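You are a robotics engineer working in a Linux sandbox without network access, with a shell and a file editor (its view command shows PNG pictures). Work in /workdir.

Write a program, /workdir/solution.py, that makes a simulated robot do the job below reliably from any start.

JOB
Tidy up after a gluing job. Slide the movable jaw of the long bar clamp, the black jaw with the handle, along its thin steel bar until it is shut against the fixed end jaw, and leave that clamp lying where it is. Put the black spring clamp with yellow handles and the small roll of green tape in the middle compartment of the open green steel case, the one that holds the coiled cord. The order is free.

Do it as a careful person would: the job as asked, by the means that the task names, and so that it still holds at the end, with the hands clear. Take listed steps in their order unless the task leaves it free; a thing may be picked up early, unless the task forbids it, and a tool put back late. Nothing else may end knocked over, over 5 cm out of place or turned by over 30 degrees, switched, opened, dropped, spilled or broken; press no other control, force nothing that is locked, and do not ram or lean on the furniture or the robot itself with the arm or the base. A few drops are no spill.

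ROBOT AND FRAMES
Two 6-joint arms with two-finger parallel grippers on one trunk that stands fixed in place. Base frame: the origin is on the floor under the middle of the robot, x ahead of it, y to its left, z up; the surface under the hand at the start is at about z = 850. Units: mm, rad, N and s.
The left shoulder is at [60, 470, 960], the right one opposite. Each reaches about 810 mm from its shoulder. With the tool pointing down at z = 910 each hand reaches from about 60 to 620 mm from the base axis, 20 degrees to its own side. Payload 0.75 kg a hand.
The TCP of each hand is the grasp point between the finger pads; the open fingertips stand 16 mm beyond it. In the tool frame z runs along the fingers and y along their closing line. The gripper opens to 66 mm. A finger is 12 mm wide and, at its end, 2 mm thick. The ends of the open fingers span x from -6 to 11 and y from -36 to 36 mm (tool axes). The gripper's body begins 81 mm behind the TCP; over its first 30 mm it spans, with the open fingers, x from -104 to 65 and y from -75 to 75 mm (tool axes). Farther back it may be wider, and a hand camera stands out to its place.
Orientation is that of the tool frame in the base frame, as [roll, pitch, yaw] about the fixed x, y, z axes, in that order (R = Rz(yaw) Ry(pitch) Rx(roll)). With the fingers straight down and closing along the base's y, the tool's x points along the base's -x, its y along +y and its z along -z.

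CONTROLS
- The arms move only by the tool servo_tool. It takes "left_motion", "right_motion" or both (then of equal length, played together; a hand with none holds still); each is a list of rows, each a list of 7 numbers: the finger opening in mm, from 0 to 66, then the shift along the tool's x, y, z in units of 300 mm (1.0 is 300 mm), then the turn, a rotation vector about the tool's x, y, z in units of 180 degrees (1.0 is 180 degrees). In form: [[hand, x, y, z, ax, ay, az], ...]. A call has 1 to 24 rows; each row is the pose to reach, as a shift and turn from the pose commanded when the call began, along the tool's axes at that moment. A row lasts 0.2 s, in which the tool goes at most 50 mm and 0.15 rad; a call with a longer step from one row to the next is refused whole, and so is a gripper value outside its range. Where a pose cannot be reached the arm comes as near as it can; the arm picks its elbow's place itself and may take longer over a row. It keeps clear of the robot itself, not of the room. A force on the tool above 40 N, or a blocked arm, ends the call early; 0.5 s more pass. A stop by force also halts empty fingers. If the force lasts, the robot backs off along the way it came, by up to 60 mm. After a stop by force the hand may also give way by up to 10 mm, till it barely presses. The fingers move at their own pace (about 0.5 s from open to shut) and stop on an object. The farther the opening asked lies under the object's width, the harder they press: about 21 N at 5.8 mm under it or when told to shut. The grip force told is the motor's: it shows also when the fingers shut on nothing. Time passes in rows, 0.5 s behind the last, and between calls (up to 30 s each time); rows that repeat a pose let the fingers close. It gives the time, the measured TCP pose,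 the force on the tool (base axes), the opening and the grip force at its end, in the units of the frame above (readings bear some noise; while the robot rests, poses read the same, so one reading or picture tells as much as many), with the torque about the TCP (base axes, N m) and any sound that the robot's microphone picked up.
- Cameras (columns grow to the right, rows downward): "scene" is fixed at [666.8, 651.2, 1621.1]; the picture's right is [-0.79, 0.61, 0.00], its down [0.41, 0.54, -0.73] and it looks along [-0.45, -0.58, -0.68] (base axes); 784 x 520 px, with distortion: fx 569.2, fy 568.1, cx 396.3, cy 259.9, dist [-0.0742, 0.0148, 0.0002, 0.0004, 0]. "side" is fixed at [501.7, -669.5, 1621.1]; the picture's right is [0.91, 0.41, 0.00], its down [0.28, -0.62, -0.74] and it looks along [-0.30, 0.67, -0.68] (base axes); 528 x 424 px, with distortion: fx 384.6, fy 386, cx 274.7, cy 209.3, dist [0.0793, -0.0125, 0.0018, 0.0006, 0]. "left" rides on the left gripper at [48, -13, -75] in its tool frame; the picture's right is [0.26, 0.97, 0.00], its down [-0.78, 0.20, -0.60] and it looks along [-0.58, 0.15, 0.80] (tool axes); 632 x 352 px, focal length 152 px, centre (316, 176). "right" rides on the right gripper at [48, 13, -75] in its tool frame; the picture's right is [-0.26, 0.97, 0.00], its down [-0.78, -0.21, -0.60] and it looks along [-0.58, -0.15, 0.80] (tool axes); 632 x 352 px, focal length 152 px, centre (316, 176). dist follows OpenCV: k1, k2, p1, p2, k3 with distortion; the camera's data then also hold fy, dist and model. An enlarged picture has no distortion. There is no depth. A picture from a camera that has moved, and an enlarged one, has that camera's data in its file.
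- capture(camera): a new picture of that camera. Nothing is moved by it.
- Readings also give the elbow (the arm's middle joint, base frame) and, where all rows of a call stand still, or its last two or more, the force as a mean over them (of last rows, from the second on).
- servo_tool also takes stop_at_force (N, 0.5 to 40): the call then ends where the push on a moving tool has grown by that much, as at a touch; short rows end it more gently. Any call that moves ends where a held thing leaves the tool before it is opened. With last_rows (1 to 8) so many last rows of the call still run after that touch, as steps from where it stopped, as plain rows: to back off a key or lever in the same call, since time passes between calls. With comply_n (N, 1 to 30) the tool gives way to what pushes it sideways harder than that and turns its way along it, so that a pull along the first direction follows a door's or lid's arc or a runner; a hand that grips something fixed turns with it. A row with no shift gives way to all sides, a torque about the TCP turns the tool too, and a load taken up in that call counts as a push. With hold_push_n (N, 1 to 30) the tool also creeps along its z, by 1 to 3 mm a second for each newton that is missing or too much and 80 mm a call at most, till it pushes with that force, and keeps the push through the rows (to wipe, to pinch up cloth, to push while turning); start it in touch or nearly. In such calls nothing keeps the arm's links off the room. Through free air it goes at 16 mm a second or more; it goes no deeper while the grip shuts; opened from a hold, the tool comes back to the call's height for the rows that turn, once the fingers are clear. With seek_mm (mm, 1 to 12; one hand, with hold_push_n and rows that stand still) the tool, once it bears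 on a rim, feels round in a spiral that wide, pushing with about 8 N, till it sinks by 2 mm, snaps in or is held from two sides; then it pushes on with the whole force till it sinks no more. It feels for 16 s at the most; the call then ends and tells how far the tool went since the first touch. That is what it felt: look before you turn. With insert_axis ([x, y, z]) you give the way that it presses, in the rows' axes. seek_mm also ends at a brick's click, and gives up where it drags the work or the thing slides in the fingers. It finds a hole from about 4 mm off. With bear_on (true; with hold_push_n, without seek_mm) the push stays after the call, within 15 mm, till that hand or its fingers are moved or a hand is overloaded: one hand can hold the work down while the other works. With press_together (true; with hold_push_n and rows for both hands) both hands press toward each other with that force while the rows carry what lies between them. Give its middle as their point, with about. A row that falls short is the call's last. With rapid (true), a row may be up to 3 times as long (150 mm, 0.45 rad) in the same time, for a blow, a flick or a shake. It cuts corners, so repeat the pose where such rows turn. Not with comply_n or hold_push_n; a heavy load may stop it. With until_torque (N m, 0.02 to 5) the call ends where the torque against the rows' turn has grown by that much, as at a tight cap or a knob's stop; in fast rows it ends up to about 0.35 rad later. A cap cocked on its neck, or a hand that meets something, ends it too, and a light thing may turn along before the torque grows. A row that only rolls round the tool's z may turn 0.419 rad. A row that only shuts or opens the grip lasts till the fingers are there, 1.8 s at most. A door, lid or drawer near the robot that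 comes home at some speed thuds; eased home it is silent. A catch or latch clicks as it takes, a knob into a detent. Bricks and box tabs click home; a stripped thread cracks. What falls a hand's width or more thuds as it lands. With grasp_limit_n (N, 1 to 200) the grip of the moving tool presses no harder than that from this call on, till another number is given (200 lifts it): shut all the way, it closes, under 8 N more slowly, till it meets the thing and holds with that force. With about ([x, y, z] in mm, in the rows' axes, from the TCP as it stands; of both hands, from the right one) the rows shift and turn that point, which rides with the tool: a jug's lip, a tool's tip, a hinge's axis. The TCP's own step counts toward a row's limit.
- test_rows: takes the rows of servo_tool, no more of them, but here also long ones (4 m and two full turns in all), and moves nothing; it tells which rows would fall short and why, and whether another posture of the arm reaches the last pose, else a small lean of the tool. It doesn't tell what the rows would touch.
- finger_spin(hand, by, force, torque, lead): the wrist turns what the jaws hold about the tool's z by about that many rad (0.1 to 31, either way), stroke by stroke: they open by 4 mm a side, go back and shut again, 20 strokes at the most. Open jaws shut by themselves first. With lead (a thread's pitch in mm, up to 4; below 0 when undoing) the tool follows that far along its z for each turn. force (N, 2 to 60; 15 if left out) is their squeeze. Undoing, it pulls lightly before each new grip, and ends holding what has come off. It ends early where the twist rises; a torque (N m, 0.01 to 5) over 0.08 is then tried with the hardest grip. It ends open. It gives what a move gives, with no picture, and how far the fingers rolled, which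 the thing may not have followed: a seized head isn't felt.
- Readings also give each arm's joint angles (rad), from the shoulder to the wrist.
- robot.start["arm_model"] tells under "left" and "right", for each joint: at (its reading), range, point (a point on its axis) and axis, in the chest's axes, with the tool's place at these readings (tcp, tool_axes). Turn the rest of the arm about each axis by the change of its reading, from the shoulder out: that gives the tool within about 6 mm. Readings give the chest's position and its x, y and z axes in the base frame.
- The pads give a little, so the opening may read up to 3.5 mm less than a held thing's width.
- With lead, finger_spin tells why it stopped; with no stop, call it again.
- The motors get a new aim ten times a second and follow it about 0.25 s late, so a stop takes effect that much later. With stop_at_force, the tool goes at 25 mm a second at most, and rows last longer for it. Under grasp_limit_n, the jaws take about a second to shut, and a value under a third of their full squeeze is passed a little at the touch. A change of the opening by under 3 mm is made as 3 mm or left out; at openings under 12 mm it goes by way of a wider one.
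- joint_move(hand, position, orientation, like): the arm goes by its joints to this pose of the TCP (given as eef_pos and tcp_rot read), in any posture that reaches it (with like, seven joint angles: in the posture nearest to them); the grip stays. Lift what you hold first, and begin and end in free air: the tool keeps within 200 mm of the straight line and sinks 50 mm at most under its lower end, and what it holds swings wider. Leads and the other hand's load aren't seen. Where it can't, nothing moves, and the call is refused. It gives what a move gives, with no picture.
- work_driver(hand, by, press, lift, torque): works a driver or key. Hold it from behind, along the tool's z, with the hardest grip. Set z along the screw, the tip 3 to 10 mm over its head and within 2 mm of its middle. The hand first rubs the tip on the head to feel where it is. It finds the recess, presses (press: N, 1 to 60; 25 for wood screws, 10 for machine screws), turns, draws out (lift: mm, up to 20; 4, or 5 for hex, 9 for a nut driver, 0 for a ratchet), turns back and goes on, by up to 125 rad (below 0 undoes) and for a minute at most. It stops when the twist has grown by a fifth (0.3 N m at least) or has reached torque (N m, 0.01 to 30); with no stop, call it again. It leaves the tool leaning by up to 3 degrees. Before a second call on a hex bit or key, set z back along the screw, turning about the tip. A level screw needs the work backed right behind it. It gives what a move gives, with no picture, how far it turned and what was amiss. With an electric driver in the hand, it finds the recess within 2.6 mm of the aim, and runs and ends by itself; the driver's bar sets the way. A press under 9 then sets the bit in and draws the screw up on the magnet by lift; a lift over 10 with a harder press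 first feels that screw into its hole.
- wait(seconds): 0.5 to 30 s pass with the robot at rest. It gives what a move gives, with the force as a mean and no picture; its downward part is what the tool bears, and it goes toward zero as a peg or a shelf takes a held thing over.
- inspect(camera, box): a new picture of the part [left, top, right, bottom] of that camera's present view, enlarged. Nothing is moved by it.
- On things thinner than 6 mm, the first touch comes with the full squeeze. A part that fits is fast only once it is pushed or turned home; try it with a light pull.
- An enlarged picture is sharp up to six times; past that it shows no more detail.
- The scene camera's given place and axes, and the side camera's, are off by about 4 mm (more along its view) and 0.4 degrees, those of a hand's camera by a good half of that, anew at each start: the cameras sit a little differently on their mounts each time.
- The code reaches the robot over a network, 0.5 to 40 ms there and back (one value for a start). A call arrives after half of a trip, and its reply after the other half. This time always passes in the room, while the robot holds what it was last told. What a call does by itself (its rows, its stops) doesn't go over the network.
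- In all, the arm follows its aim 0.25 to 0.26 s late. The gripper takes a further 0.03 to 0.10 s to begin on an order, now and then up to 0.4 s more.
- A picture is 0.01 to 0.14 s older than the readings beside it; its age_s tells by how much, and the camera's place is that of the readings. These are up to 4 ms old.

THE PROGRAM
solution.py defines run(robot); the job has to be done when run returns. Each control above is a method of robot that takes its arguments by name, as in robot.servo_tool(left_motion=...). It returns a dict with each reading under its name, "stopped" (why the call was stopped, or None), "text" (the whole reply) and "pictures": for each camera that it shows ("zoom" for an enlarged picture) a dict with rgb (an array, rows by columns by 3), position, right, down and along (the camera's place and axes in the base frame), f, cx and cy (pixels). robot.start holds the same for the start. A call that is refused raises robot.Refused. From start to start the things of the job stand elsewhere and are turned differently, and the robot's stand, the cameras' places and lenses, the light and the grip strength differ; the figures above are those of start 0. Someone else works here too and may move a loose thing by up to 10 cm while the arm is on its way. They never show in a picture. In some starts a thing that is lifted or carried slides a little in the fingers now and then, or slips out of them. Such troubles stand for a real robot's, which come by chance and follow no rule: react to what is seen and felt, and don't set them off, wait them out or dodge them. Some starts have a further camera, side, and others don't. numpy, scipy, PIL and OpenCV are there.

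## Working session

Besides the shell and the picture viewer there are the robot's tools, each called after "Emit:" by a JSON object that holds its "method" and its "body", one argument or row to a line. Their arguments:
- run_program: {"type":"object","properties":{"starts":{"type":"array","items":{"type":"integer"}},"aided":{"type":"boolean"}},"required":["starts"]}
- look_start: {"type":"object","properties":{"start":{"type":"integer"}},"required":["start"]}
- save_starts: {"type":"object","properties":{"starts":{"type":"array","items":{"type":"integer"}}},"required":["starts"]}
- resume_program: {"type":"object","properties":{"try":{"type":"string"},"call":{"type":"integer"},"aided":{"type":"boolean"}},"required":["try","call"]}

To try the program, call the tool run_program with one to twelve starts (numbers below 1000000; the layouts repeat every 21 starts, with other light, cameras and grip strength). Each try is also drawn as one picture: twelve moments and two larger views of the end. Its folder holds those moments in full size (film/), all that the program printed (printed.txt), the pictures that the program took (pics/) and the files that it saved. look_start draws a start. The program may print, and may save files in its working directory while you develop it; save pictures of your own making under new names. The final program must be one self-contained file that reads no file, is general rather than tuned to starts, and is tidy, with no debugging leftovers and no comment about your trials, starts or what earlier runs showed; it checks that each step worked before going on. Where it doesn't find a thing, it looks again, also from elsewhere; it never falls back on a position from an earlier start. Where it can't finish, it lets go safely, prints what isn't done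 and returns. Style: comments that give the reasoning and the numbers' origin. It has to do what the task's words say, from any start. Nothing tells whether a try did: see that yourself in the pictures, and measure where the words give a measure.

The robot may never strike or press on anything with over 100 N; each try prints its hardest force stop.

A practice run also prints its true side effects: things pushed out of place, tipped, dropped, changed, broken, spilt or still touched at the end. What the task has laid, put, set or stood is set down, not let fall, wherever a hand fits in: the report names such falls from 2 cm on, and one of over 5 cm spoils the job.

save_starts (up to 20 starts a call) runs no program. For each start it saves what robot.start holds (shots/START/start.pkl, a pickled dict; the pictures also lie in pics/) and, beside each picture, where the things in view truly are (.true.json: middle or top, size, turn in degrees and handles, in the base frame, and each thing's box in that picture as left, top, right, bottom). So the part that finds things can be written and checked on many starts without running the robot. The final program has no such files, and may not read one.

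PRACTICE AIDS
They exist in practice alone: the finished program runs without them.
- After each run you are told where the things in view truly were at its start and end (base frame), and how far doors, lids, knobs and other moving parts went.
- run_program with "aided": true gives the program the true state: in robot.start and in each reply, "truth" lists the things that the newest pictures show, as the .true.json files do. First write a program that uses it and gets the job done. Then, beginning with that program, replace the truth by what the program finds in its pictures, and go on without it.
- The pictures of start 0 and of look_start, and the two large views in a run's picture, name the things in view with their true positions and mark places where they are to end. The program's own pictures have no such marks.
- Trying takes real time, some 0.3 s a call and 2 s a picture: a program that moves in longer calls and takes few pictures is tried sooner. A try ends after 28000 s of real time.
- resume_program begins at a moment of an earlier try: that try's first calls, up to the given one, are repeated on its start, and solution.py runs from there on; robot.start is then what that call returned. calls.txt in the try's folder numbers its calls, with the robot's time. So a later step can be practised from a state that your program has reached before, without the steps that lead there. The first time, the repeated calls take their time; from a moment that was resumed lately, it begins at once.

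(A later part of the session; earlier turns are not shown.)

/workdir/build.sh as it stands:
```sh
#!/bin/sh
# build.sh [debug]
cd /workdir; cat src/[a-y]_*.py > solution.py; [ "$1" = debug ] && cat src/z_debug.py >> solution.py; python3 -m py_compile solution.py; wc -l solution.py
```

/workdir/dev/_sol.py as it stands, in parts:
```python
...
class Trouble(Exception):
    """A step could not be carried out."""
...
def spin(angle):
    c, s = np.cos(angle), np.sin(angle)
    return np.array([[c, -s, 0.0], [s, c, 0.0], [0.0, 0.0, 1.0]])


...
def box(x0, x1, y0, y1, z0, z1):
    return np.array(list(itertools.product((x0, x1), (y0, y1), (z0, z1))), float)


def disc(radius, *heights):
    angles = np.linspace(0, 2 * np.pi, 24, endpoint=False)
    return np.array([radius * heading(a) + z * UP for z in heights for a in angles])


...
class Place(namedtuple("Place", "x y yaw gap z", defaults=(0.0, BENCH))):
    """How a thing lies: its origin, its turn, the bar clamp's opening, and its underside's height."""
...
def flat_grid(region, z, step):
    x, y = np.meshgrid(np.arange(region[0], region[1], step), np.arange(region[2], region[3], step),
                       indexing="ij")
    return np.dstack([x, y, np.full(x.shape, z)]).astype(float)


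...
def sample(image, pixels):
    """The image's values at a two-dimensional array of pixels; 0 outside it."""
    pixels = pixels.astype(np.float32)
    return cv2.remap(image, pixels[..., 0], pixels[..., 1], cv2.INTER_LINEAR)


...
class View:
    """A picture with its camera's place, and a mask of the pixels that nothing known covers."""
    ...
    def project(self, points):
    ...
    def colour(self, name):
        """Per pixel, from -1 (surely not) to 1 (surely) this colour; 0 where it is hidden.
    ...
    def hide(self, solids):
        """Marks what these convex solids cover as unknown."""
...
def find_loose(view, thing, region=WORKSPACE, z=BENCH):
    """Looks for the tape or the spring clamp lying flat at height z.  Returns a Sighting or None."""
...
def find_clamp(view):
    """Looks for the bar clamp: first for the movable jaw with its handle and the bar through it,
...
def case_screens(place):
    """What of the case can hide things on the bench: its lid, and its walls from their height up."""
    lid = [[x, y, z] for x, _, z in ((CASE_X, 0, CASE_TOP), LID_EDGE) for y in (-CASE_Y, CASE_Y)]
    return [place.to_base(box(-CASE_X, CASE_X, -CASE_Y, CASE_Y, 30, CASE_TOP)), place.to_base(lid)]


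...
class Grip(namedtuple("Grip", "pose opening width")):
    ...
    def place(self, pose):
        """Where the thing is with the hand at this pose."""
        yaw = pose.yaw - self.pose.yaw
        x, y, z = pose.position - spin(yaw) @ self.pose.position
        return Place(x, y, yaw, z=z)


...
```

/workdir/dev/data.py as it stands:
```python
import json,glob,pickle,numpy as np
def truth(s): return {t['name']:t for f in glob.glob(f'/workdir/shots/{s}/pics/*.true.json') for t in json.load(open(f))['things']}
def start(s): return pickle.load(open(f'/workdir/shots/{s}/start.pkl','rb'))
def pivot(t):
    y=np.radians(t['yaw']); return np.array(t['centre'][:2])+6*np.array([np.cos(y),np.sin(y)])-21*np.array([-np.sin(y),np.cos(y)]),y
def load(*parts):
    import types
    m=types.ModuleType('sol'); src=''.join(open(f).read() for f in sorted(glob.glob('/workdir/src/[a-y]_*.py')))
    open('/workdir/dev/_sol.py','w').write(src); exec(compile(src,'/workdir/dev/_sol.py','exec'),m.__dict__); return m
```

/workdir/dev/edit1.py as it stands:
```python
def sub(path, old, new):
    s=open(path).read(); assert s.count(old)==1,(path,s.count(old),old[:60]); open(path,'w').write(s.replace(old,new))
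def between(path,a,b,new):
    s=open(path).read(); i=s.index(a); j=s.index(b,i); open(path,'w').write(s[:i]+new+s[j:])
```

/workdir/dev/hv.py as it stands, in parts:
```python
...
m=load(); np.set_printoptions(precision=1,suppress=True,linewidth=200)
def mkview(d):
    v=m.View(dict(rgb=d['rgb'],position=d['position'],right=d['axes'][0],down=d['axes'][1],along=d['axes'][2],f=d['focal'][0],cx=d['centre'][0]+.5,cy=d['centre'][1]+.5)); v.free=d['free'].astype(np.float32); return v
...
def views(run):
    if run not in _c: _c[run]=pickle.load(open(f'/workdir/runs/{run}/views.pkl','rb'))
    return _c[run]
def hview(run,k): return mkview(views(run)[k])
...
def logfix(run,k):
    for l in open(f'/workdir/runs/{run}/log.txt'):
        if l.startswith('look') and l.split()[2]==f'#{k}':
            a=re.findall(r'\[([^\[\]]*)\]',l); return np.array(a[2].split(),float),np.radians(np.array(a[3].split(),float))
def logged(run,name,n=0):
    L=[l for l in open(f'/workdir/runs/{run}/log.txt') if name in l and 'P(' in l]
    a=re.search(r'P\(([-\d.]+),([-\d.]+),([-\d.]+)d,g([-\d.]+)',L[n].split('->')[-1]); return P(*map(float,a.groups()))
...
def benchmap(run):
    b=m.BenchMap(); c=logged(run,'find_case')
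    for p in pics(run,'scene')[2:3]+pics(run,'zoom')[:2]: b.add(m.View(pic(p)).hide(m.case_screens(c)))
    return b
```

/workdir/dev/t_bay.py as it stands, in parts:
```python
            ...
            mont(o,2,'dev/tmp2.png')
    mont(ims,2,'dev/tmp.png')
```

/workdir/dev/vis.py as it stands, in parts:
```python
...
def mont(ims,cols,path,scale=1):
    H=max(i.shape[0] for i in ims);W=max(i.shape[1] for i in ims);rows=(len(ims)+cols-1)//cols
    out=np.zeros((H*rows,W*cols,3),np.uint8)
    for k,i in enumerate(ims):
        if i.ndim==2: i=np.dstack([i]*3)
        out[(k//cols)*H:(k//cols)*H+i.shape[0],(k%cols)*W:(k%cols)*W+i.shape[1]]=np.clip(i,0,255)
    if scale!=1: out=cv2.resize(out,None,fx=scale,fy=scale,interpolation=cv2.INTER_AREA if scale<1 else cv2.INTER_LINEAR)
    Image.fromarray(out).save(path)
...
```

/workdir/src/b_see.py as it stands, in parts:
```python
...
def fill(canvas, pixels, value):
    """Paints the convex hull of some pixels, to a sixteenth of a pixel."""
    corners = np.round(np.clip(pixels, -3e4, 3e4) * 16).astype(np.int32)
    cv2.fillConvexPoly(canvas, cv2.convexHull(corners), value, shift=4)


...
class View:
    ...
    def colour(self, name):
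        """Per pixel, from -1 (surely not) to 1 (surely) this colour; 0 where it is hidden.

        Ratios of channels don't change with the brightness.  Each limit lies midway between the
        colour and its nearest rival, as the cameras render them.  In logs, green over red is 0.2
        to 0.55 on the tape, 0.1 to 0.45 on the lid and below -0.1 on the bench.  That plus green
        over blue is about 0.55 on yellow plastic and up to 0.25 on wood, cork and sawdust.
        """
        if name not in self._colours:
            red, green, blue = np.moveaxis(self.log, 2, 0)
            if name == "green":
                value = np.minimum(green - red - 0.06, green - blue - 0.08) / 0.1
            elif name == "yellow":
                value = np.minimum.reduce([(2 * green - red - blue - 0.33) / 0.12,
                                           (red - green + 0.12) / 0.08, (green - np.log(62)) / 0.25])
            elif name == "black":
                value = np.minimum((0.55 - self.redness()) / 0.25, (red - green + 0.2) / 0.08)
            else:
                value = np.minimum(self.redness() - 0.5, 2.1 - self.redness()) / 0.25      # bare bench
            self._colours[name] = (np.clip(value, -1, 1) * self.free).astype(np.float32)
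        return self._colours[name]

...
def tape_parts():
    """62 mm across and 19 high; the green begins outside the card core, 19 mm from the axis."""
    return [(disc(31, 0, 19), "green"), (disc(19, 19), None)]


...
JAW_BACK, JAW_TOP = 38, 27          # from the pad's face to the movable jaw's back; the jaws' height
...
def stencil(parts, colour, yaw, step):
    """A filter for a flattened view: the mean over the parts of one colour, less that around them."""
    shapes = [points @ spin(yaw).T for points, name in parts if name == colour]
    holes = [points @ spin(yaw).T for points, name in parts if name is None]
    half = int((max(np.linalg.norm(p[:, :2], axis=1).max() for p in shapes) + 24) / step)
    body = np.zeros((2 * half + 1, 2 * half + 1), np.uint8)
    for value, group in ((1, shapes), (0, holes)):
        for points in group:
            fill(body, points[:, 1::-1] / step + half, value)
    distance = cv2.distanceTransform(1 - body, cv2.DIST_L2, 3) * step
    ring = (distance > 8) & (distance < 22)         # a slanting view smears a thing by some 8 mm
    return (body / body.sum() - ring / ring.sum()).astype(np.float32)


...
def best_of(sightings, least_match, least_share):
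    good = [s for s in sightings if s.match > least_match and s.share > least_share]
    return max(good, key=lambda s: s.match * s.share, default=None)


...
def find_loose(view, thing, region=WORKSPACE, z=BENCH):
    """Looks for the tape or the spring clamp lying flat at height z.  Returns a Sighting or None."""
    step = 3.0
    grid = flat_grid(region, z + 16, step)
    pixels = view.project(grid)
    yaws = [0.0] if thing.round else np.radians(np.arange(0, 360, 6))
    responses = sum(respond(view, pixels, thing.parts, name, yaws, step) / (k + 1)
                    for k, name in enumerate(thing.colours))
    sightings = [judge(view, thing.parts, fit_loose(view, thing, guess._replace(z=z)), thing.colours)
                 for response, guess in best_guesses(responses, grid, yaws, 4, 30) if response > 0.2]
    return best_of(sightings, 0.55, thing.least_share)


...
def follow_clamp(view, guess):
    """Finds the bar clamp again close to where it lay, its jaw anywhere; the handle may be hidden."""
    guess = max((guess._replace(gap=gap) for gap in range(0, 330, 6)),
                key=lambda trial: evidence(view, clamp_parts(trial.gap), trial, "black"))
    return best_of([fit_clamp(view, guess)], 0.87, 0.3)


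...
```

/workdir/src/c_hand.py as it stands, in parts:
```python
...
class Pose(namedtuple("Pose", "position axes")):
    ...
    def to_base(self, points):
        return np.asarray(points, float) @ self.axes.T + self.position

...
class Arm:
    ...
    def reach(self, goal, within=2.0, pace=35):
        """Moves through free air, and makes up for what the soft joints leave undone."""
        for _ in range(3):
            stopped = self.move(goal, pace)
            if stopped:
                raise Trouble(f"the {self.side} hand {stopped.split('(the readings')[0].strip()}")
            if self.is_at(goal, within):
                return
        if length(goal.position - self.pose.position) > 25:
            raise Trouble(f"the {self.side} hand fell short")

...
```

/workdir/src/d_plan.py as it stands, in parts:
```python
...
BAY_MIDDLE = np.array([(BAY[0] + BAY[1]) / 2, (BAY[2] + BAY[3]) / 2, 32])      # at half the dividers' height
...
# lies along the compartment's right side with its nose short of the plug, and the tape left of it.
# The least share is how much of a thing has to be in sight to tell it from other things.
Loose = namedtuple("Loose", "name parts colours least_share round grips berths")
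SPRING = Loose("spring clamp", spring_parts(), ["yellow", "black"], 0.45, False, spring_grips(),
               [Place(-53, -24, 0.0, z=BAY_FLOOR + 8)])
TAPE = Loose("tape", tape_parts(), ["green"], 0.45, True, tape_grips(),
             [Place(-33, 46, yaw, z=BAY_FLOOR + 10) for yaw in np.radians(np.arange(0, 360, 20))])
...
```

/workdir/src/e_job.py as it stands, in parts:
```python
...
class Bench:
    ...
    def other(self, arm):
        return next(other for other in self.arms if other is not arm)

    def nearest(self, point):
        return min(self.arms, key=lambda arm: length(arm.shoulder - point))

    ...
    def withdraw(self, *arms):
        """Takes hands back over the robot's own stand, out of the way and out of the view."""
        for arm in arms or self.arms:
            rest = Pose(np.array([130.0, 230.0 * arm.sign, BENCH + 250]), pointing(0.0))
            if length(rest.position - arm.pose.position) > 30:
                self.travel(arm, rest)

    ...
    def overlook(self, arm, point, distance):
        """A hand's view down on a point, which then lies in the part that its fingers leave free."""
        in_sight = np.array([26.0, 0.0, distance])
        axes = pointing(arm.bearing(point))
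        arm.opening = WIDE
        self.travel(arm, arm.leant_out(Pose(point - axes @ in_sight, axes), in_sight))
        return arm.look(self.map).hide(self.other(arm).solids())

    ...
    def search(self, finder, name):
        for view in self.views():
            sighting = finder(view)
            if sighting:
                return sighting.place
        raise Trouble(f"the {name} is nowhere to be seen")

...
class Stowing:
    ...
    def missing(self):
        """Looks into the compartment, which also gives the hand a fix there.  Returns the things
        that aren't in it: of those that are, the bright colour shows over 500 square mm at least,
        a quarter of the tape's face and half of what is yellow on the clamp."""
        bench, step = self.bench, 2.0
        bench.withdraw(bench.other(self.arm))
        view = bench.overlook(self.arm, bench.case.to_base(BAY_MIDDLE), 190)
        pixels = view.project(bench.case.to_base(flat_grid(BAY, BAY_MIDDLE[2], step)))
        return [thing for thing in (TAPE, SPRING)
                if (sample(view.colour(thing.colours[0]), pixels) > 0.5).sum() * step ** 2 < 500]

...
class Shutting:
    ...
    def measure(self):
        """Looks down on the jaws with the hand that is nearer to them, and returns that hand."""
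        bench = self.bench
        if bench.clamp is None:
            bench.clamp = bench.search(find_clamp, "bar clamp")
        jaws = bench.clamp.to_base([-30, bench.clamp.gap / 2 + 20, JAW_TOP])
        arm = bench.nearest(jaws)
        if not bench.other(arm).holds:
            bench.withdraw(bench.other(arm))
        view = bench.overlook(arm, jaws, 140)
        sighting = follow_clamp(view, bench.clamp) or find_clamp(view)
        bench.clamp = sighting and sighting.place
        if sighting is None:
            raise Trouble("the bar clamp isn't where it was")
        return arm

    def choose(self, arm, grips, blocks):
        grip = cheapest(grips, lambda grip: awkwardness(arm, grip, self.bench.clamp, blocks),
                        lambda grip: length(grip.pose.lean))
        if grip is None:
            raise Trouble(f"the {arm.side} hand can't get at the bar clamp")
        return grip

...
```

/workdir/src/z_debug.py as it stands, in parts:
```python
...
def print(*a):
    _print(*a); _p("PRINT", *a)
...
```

View /workdir/runs/012_start9/film.png

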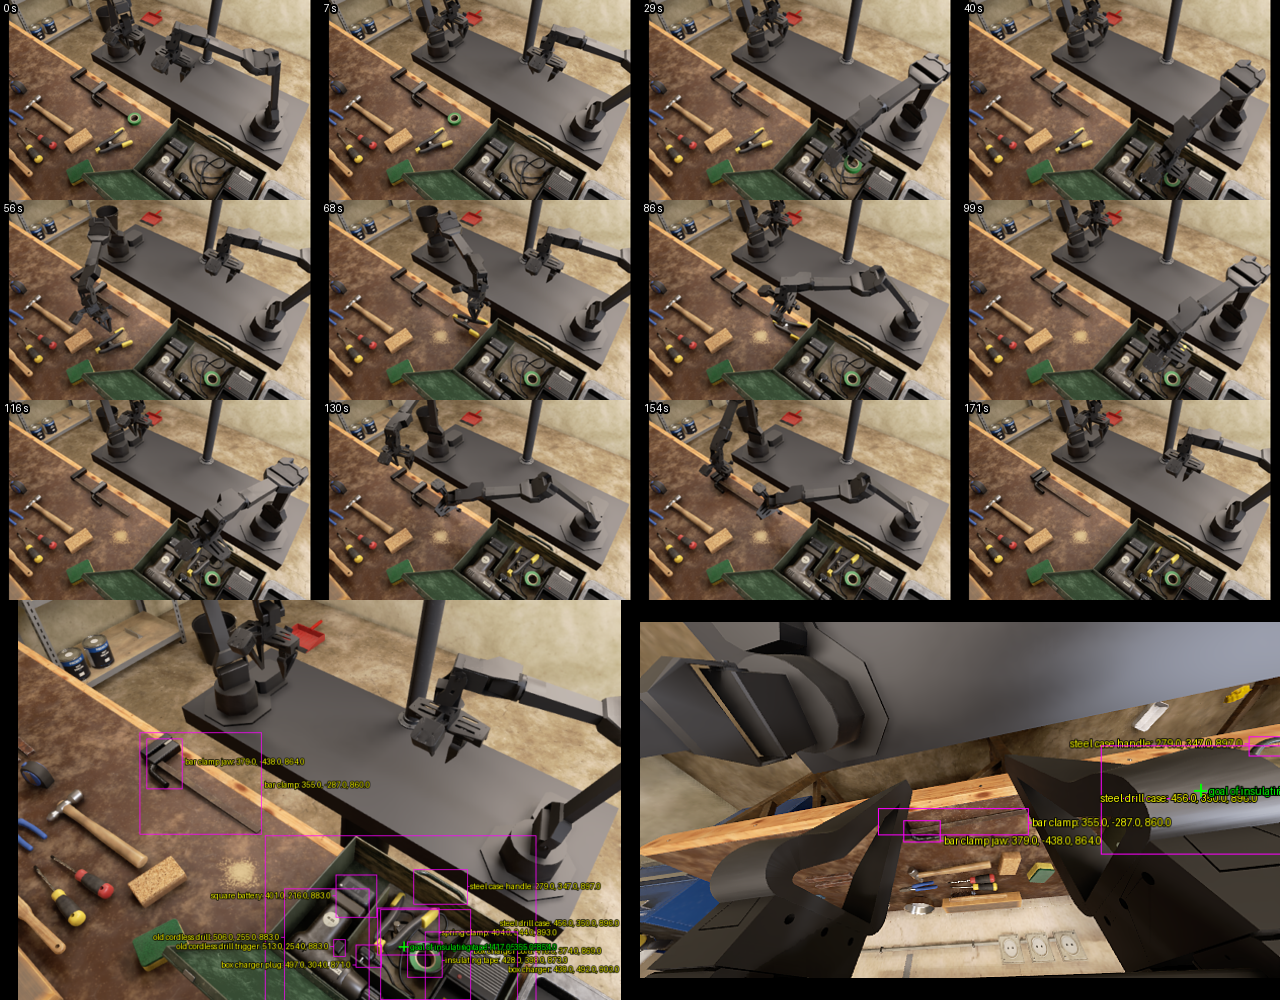

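```bash
cd /workdir && cat > dev/t_end.py <<'E'
from hv import *
import sys
ims=[]
for run in sorted(glob.glob('runs/'+sys.argv[1]),key=lambda r:int(r.split('start')[1])):
    run=run[5:]; k=None; last=None
    for l in open(f'runs/{run}/log.txt'):
        if l.startswith('look'): k=int(l.split()[2][1:])
        if '* missing' in l: last=k
        if l.startswith('END'): end=l
    v=hview(run,last); c=logged(run,'find_case')
    px=v.project(c.to_base(m.flat_grid((-160,90,-110,110),32,.65))); im=gam(m.sample(v.rgb,px),.7).copy()
    px=v.project(c.to_base(m.flat_grid(m.BAY,32,2.)))
    area=[int((m.sample(v.colour(n),px)>.5).sum()*4) for n in ('green','yellow')]
    cv2.putText(im,run.split('start')[1],(4,16),0,.6,(255,0,255),2); ims.append(im); print(run,area,end[4:].split('| B')[0])
mont(ims,5 if len(ims)<11 else 6,'dev/tmp.png',.8)
E
python3 dev/t_end.py '012*'
```

```text
012_start2 [2016, 1168] T 375,446,870 y-14.0 t5 | S 349,399,881 y2.0 t14 
012_start3 [2144, 1132] T 375,399,872 y-90.0 t10 | S 352,346,883 y4.0 t15 
012_start5 [2224, 1136] T 474,491,872 y-93.0 t6 | S 451,444,882 y0.0 t14 
012_start6 [1928, 1176] T 375,456,869 y-17.0 t8 | S 351,405,877 y-2.0 t7 
012_start7 [2180, 1112] T 375,394,871 y132.0 t8 | S 351,341,884 y3.0 t14 
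012_start8 [2232, 1332] T 373,396,874 y102.0 t8 | S 349,348,892 y-1.0 t18 
012_start9 [2268, 1580] T 428,398,873 y-173.0 t7 | S 404,344,893 y-4.0 t19 
012_start17 [2584, 1132] T 378,452,870 y-138.0 t7 | S 354,400,883 y3.0 t16 
012_start20 [2552, 1140] T 433,457,869 y74.0 t8 | S 405,403,878 y0.0 t7 
```

View /workdir/dev/tmp.png

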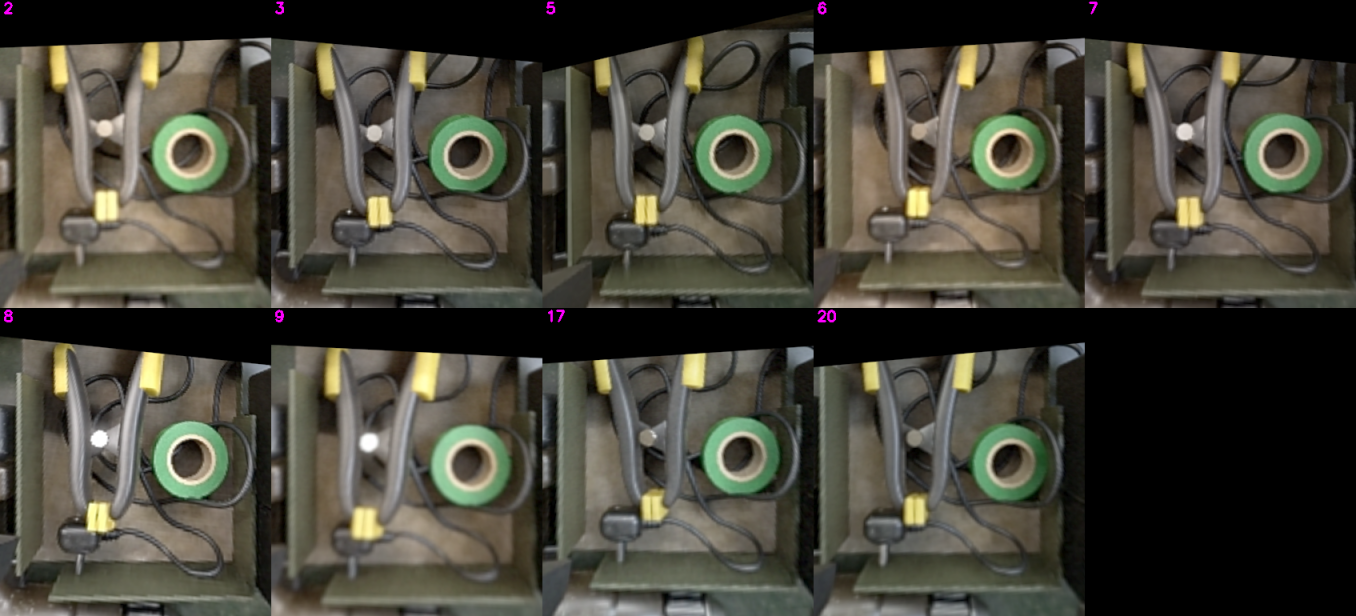

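```bash
cd /workdir && for s in 6 8 9; do echo == $s; n=$(grep -n "\* put left spring" runs/012_start$s/log.txt | tail -1 | cut -d: -f1); sed -n "$((n-22)),$((n))p" runs/012_start$s/log.txt | grep -v "^look" | sed 's/by \[[^]]*\] //; s/q7.*//' | cut -c1-150 | tail -19; done
```

```text
== 6
mv l t=96.7 to [[387.2 391.1 989.5] yaw -180 lean [ 0.1 -0.1]] err [-0.9  1.7  3. ] 0.5d F [12.2 -0.7  1.6] w 55.4 
  * follow_loose  spring clamp P(375.5,393.3,0.4d,g0.0,z971) -> S(P(374.5,391.8,0.0d,g0.0,z971) m=0.80 sh=0.87) 0.0s
mv l t=97.6 to [[386.6 392.7 980.6] yaw -179 lean [ 0.1 -0.1]] err [-2.5  0.6  3.4] 0.3d F [6.1 0.6 5.7] w 55.4 
mv l t=98.5 to [[386.8 392.7 972. ] yaw -179 lean [ 0.1 -0.1]] err [-0.1  0.3  2.4] 0.3d F [1.  0.2 5.8] w 55.4 
mv l t=99.5 to [[387.  392.7 962.4] yaw -179 lean [ 0.1 -0.1]] err [0.5 0.  0.2] 0.3d F [1.4 0.3 6.7] w 55.4 
mv l t=100.4 to [[387.4 392.7 950.6] yaw -179 lean [ 0.1 -0.1]] err [-0.6 -1.9 -0.2] 0.3d F [ 2.  -1.8  5.1] w 55.4 
mv l t=101.3 to [[387.7 392.7 938.4] yaw -179 lean [ 0.1 -0.1]] err [ 0.3 -0.3  0.8] 0.1d F [ 1.5 -1.   5.3] w 55.4 
mv l t=102.2 to [[388.  392.7 927.2] yaw -179 lean [ 0.1 -0.1]] err [ 0.5 -0.1 -0.1] 0.2d F [ 1.  -1.4  5.7] w 55.4 
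mv l t=102.9 to [[388.2 392.7 921.5] yaw -179 lean [ 0.1 -0.1]] err [-0.4  0.3 -0.1] 0.2d F [ 1.9 -1.3  6.2] w 55.4 
mv l t=104.0 to [[374.9 375.1 921.5] yaw -179 lean [ 0.1 -0.1]] err [ 0.4  2.3 -8.9] 1.3d F [13.2 -1.8  0.9] w 55.4 
mv l t=104.9 to [[375.1 376.5 900.7] yaw -179 lean [ 0.1 -0.1]] err [ 0.6 -0.5  4.3] 0.3d F [ 8.6 -0.8  2.8] w 55.4 
mv l t=105.8 to [[375.  375.9 893. ] yaw -179 lean [ 0.1 -0.1]] err [-0.4  0.   5. ] 1.0d F [2.2 1.2 7.2] w 55.4 
mv l t=106.8 to [[374.9 375.3 886. ] yaw -179 lean [ 0.1 -0.1]] err [ 0.3 -0.6 -0.4] 0.2d F [ 3.  -0.3  6.3] w 55.4 
grip l 67.4 -> 66.1 0.2 [[374.7 374.4 884.6] yaw -179 lean [ 0.1 -0.1]]
mv l t=108.8 to [[374.7 374.3 927.6] yaw -179 lean [ 0.1 -0.1]] err [ -2.7   0.6 -13. ] 2.1d F [ 0.2  0.3 -9.5] w 66.1 
mv l t=109.5 to [[374.7 374.3 927.6] yaw -179 lean [ 0.1 -0.1]] err [-0.7 -0.  -0.4] 0.4d F [-0.9 -0.2 -9.2] w 66.1 
  * release left -> None 0.0s
    truth T 375,456,869 y-17.0 t8 | S 351,405,877 y-2.0 t7 | B 308,-234,864 y0.0 t90 | J 330,-250,864 n100.0 | P 446,355,871 y123.0 t90
  * put left spring clamp G([[10.7 -0.6 21.5] yaw -180 lean [ 0.1 -0.1]] o66 w54) P(363.2,374.1,0.4d,g0.0,z862) -> None 0.2s
== 8
mv l t=127.1 to [[381.6 341.  989.3] yaw 180 lean [-0.2 -0.2]] err [-0.   1.9  3. ] 0.7d F [12.7 -3.   1.8] w 55.9 
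  * follow_loose  spring clamp P(371.9,343.4,-0.2d,g0.0,z971) -> S(P(372.4,342.9,-1.1d,g0.0,z971) m=0.82 sh=0.82) 0.0s
mv l t=128.1 to [[381.4 342.7 980.3] yaw -179 lean [-0.2 -0.2]] err [-2.2  0.2  6.4] 0.6d F [ 4.9 -0.4  5.9] w 55.9 
mv l t=129.0 to [[381.4 342.6 974.7] yaw -179 lean [-0.2 -0.2]] err [-0.7 -0.8  2.1] 0.3d F [ 0.8 -0.8  5.3] w 55.9 
mv l t=129.9 to [[381.3 342.5 964.8] yaw -179 lean [-0.2 -0.2]] err [ 0.4 -0.2  0.4] 0.3d F [ 2.7 -2.1  6. ] w 55.9 
mv l t=130.9 to [[381.2 342.3 953.2] yaw -179 lean [-0.2 -0.2]] err [-0.2 -0.  -0.4] 0.2d F [ 2.2 -1.4  7.8] w 55.9 
mv l t=131.8 to [[381.2 342.  940.8] yaw -179 lean [-0.2 -0.2]] err [0.6 0.1 0.2] 0.3d F [ 1.9 -2.2  6.4] w 55.9 
mv l t=132.8 to [[381.1 341.8 929. ] yaw -179 lean [-0.2 -0.2]] err [0.2 1.6 0.4] 0.2d F [ 2.7 -0.6  5.8] w 55.9 
mv l t=133.7 to [[381.  341.7 921.3] yaw -179 lean [-0.2 -0.2]] err [-0.   0.4 -0.1] 0.3d F [ 3.8 -0.1  7.9] w 55.9 
mv l t=134.8 to [[367.6 324.3 921.3] yaw -179 lean [-0.2 -0.2]] err [ 0.1  0.7 -6.9] 0.7d F [10.2 -3.3  1.4] w 55.9 
mv l t=135.8 to [[367.7 324.7 902.4] yaw -179 lean [-0.2 -0.2]] err [ 0.5 -1.4  5.6] 0.6d F [ 4.6 -1.4  6.4] w 55.9 
mv l t=136.7 to [[367.6 324.6 896. ] yaw -179 lean [-0.2 -0.2]] err [-0.4 -1.   2.8] 0.6d F [ 1.4 -0.9  9.5] w 55.9 
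mv l t=137.7 to [[367.6 324.4 886.8] yaw -179 lean [-0.2 -0.2]] err [ 0.3 -0.9  4.9] 0.6d F [-3.9  0.7 18.6] w 55.9 
grip l 67.9 -> 65.7 0.1 [[367.9 323.2 891.7] yaw -180 lean [-0.5 -0.7]]
mv l t=140.8 to [[367.9 323.6 934.7] yaw -180 lean [-0.5 -0.7]] err [ -5.    2.8 -23.5] 3.2d F [ -0.7  -0.4 -10.8] w 65.9 
mv l t=141.7 to [[367.9 323.6 934.7] yaw -180 lean [-0.5 -0.7]] err [0.1 0.7 1.3] 0.4d F [ -1.1   1.1 -10. ] w 65.9 
  * release left -> None 0.0s
    truth T 373,396,874 y102.0 t8 | S 349,348,892 y-1.0 t18 | B 308,-284,864 y0.0 t90 | J 330,-300,864 n100.0 | P 446,305,871 y-56.0 t90
  * put left spring clamp G([[ 9.6 -0.5 21.3] yaw 180 lean [-0.2 -0.2]] o66 w54) P(358.5,324.1,-0.1d,g0.0,z862) -> None 0.2s
== 9
mv l t=100.5 to [[424.8 348.1 991.4] yaw -0 lean [-0.1  0.1]] err [-0.2  0.9  4.9] 1.0d F [ 5.  -1.2  4.8] w 56.6 
  * follow_loose  spring clamp P(415.7,349.4,0.0d,g0.0,z973) -> S(P(415.7,347.9,3.0d,g0.0,z973) m=0.69 sh=0.53) 0.0s
mv l t=101.6 to [[424.6 349.  984.3] yaw -3 lean [-0.1  0.1]] err [-0.  -1.3  2.3] 0.2d F [ 3.5 -1.3  5.1] w 56.6 
mv l t=102.5 to [[424.6 349.  974.6] yaw -3 lean [-0.1  0.1]] err [ 0.3 -0.8  0.3] 0.3d F [ 3.5 -1.6  6. ] w 56.6 
mv l t=103.5 to [[424.7 349.1 962.9] yaw -3 lean [-0.1  0.1]] err [-0.3  0.8  0. ] 0.3d F [ 3.5 -0.7  5.7] w 56.6 
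mv l t=104.4 to [[424.7 349.1 950.9] yaw -3 lean [-0.1  0.1]] err [ 0.2  0.5 -0.5] 0.2d F [ 3.4 -0.8  5.6] w 56.6 
mv l t=105.3 to [[424.8 349.1 938.4] yaw -3 lean [-0.1  0.1]] err [ 0.3  0.1 -0.3] 0.1d F [0.7 0.4 3.9] w 56.6 
mv l t=106.3 to [[424.8 349.2 926.1] yaw -3 lean [-0.1  0.1]] err [-0.7 -0.3  0.1] 0.2d F [ 3.  -1.2  6.2] w 56.6 
mv l t=107.0 to [[424.8 349.2 923.4] yaw -3 lean [-0.1  0.1]] err [-0.2 -0.7  0.2] 0.2d F [ 3.1 -2.4  6.2] w 56.6 
mv l t=108.2 to [[411.4 331.8 923.4] yaw -3 lean [-0.1  0.1]] err [ 0.8  2.3 -7.9] 1.1d F [11.7 -3.9  2.2] w 56.6 
mv l t=109.1 to [[411.8 333.1 903.5] yaw -3 lean [-0.1  0.1]] err [-0.1 -0.1  3. ] 0.3d F [ 9.5 -3.   4.4] w 57.0 
mv l t=110.1 to [[411.6 332.5 894.5] yaw -3 lean [-0.1  0.1]] err [ 1.  -0.8  7.3] 1.3d F [2.9 0.1 9.1] w 57.0 
mv l t=111.0 to [[411.5 332.1 889.8] yaw -3 lean [-0.1  0.1]] err [ 1.4 -0.   8.5] 1.1d F [-9.1  4.7 17.5] w 57.0 
grip l 69.0 -> 65.5 0.1 [[412.1 333.1 890.7] yaw -3 lean [ 0.3 -0.1]]
mv l t=113.3 to [[412.1 332.9 933.7] yaw -3 lean [ 0.3 -0.1]] err [ -4.9  -0.1 -19.8] 2.7d F [-1.4  0.9 -9.2] w 65.9 
mv l t=114.2 to [[412.1 332.9 933.7] yaw -3 lean [ 0.3 -0.1]] err [-1.1 -1.2 -0.2] 0.3d F [-1.9  0.1 -9.8] w 65.9 
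  * release left -> None 0.0s
    truth T 428,398,873 y-173.0 t7 | S 404,344,893 y-4.0 t19 | B 358,-284,864 y0.0 t90 | J 380,-299,864 n100.0 | P 497,304,871 y-46.0 t90
  * put left spring clamp G([[ 8.8 -0.4 23.4] yaw -0 lean [-0.1  0.1]] o66 w54) P(402.5,331.1,-0.1d,g0.0,z862) -> None 0.2s
```

```bash
cd /workdir && cat > dev/t_false.py <<'E'
from hv import *
import sys
what=sys.argv[1]; thing={'tape':m.TAPE,'spring':m.SPRING}.get(what)
name={'tape':'insulating tape','spring':'spring clamp','clamp':'bar clamp'}[what]
best=[]
bo=m.best_of
def spy(s,a,b):
    if a>0.5: best.extend((round(x.match,2),round(x.share,2),int(x.place.x-off[0]),int(x.place.y-off[1]),tag) for x in s if x.share>b)
    return bo(s,a,b)
m.best_of=spy
def test(v,T):
    c=T[name]['centre']; r={'tape':(40,40),'spring':(95,95),'clamp':(110,260)}[what]
    v.hide(m.case_screens(m.Place(*(off+[406,350]),0))+[m.box(c[0]-r[0],c[0]+r[0],c[1]-r[1],c[1]+r[1],850,880)])
    return m.find_loose(v,thing) if thing else m.find_clamp(v)
for s in range(0,80,1 if what=='tape' else 2):
    st=start(s); T=truth(s); off=np.array(T['steel case middle bay']['top'][:2])-[367,355]
    for cam in ('scene','side'):
        if cam in st['pictures']:
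            tag=(s,cam); test(m.View(st['pictures'][cam]),T)
for run in sorted(glob.glob('runs/012*')):
    run=run[5:]
    for k,d in enumerate(views(run)):
        if k%(1 if what=='tape' else 3)==0 and name in d['truth']:
            off=np.array(d['truth']['steel case middle bay']['top'][:2])-[367,355]; tag=(run,k); test(mkview(d),d['truth'])
print(what,*sorted(best,reverse=True)[:8],sep='\n  ')
E
(python3 dev/t_false.py tape; python3 dev/t_false.py spring) > dev/o1.txt 2>&1 & python3 dev/t_false.py clamp > dev/o2.txt 2>&1; wait; cat dev/o1.txt dev/o2.txt
```

```text
tape
  (np.float32(0.66), np.float32(0.75), 683, -28, ('012_start2', 7))
  (np.float32(0.66), np.float32(0.65), 729, -54, ('012_start5', 11))
  (np.float32(0.63), np.float32(0.75), 682, -31, ('012_start2', 7))
  (np.float32(0.62), np.float32(0.77), 680, -29, ('012_start2', 7))
  (np.float32(0.59), np.float32(1.0), 705, -42, ('012_start6', 6))
  (np.float32(0.59), np.float32(0.77), 678, -28, ('012_start2', 7))
  (np.float32(0.59), np.float32(0.5), 698, -55, ('012_start8', 12))
  (np.float32(0.58), np.float32(0.59), 708, -43, ('012_start5', 10))
spring
  (np.float32(0.38), np.float32(0.45), 706, -29, ('012_start7', 6))
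  (np.float32(0.33), np.float32(1.0), 677, -235, (50, 'side'))
  (np.float32(0.3), np.float32(1.0), 750, -244, ('012_start17', 0))
  (np.float32(0.3), np.float32(0.97), 687, -258, (60, 'side'))
  (np.float32(0.3), np.float32(0.87), 675, -260, (70, 'side'))
  (np.float32(0.3), np.float32(0.67), 663, -78, ('012_start6', 6))
  (np.float32(0.29), np.float32(1.0), 690, -259, (46, 'scene'))
  (np.float32(0.29), np.float32(1.0), 690, -265, (14, 'side'))
clamp
  (np.float32(0.86), np.float32(1.0), 810, -827, (76, 'side'))
  (np.float32(0.79), np.float32(1.0), 505, -754, (8, 'side'))
  (np.float32(0.76), np.float32(1.0), 802, -843, (26, 'scene'))
  (np.float32(0.74), np.float32(1.0), 813, -830, (76, 'side'))
  (np.float32(0.74), np.float32(0.97), 780, -816, (44, 'scene'))
  (np.float32(0.73), np.float32(1.0), 851, -640, (22, 'side'))
  (np.float32(0.72), np.float32(1.0), 810, -825, (18, 'scene'))
  (np.float32(0.72), np.float32(1.0), 798, -833, (18, 'scene'))
```

```bash
cd /workdir && cat > dev/e.py <<'E'
from edit1 import *
B='src/b_see.py'; C='src/c_hand.py'; D='src/d_plan.py'; J='src/e_job.py'; Z='src/z_debug.py'
sub(B,'''(disc(19, 19), None)]''','''(disc(19, 19), "hole")]''')
sub(B,'''            elif name == "yellow":''','''            elif name == "hole":        # of the tape, which tells it from a green sponge
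                value = -self.colour("green")
            elif name == "yellow":''')
between(B,'''    shapes = [points @ spin(yaw).T''','''    distance = cv2''','''    shapes = [(points @ spin(yaw).T, name) for points, name in parts if name in (colour, "hole")]
    half = int((max(np.linalg.norm(points[:, :2], axis=1).max() for points, _ in shapes) + 24) / step)
    body = np.zeros((2 * half + 1, 2 * half + 1), np.uint8)
    for points, name in shapes:
        fill(body, points[:, 1::-1] / step + half, int(name == colour))
''')
sub(B,'return best_of(sightings, 0.55, thing.least_share)','return best_of(sightings, 0.55, 0.45)')
sub(D,'''# The least share is how much of a thing has to be in sight to tell it from other things.
''','')
sub(D,'name parts colours least_share round','name parts colours round')
sub(D,'["yellow", "black"], 0.45, False','["yellow", "black"], False')
sub(D,'["green"], 0.45, True','["green", "hole"], True')
sub(C,'''raise Trouble(f"the {self.side} hand {stopped.split('(the readings')[0].strip()}")''','''raise Trouble(f"the {self.side} hand {stopped.split(';')[0]}")''')
sub(J,'''        view = bench.overlook(self.arm, bench.case.to_base(BAY_MIDDLE), 190)
''','''        view = bench.overlook(self.arm, bench.case.to_base(BAY_MIDDLE - [25, 0, 0]), 190)
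''')
between(J,'''        if bench.clamp is None:
            bench.clamp = bench.search''','''    def choose''','''        guess, bench.clamp = bench.clamp or bench.search(find_clamp, "bar clamp"), None
        jaws = guess.to_base([-30, guess.gap / 2 + 20, JAW_TOP])
        arm = bench.nearest(jaws)
        if not bench.other(arm).holds:
            bench.withdraw(bench.other(arm))
        view = bench.overlook(arm, jaws, 140)
        sighting = follow_clamp(view, guess) or find_clamp(view)
        if sighting is None:
            raise Trouble("the bar clamp isn't where it was")
        bench.clamp = sighting.place
        return arm

''')
E
python3 dev/e.py; (python3 dev/t_false.py tape;python3 dev/t_det.py tape scene) > dev/o1.txt 2>&1 & python3 dev/t_det.py tape side "[s for s in range(80) if 'side' in start(s)['pictures']]" > dev/o2.txt 2>&1; wait; cat dev/o1.txt dev/o2.txt; grep -h "find_loose  tape" runs/012*/log.txt | cut -c1-140
```

```text
tape
  (np.float32(0.49), np.float32(0.67), 743, 23, ('012_start6', 15))
  (np.float32(0.46), np.float32(0.71), 737, 26, ('012_start5', 20))
  (np.float32(0.44), np.float32(0.73), 717, 26, ('012_start2', 21))
  (np.float32(0.43), np.float32(0.79), 765, -60, ('012_start3', 9))
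  (np.float32(0.43), np.float32(0.71), 760, -47, ('012_start20', 8))
  (np.float32(0.43), np.float32(0.67), 728, 32, ('012_start20', 14))
  (np.float32(0.42), np.float32(0.78), 715, 28, ('012_start20', 12))
  (np.float32(0.41), np.float32(0.8), 652, -76, (22, 'side'))
71 none; 
 tape scene 79 mean [ 0.95 -0.19  0.    0.    0.86  0.98] sd [5.03 5.04 0.   0.   0.04 0.08] min [ -9.   -12.     0.     0.     0.74   0.59] max [10.52 11.    0.    0.    0.92  1.  ] t 0.04
8 none; 35 none; 53 none; 
 tape side 77 mean [0.58 0.74 0.   0.   0.8  0.94] sd [3.61 3.9  0.   0.   0.07 0.14] min [-6.   -7.    0.    0.    0.56  0.45] max [10.48 10.    0.    0.    0.91  1.  ] t 0.04
  * find_loose  tape -> S(P(414.0,94.0,0.0d,g0.0,z850) m=0.88 sh=0.69) 0.0s
  * find_loose  tape -> S(P(391.0,119.0,0.0d,g0.0,z850) m=0.89 sh=1.00) 0.0s
  * find_loose  tape -> S(P(374.0,52.5,0.0d,g0.0,z850) m=0.91 sh=1.00) 0.0s
  * find_loose  tape -> S(P(306.0,95.0,0.0d,g0.0,z850) m=0.85 sh=1.00) 0.0s
  * find_loose  tape 150 506 -106 293 850.0 -> S(P(295.0,40.5,0.0d,g0.0,z850) m=0.89 sh=0.73) 0.0s
  * find_loose  tape -> S(P(391.0,156.0,0.0d,g0.0,z850) m=0.85 sh=1.00) 0.0s
  * find_loose  tape -> S(P(321.5,123.0,0.0d,g0.0,z850) m=0.84 sh=1.00) 0.0s
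  * find_loose  tape -> S(P(317.5,-20.5,0.0d,g0.0,z850) m=0.83 sh=1.00) 0.0s
  * find_loose  tape -> S(P(279.5,-21.0,0.0d,g0.0,z850) m=0.87 sh=1.00) 0.0s
  * find_loose  tape 150 480 -221 179 850.0 -> None 0.0s
  * find_loose  tape -> S(P(294.0,-114.0,0.0d,g0.0,z850) m=0.86 sh=1.00) 0.0s
  * find_loose  tape -> S(P(386.5,-33.5,0.0d,g0.0,z850) m=0.91 sh=1.00) 0.0s
```

```bash
cd /workdir && ./build.sh debug
```

```text
1506 solution.py
```

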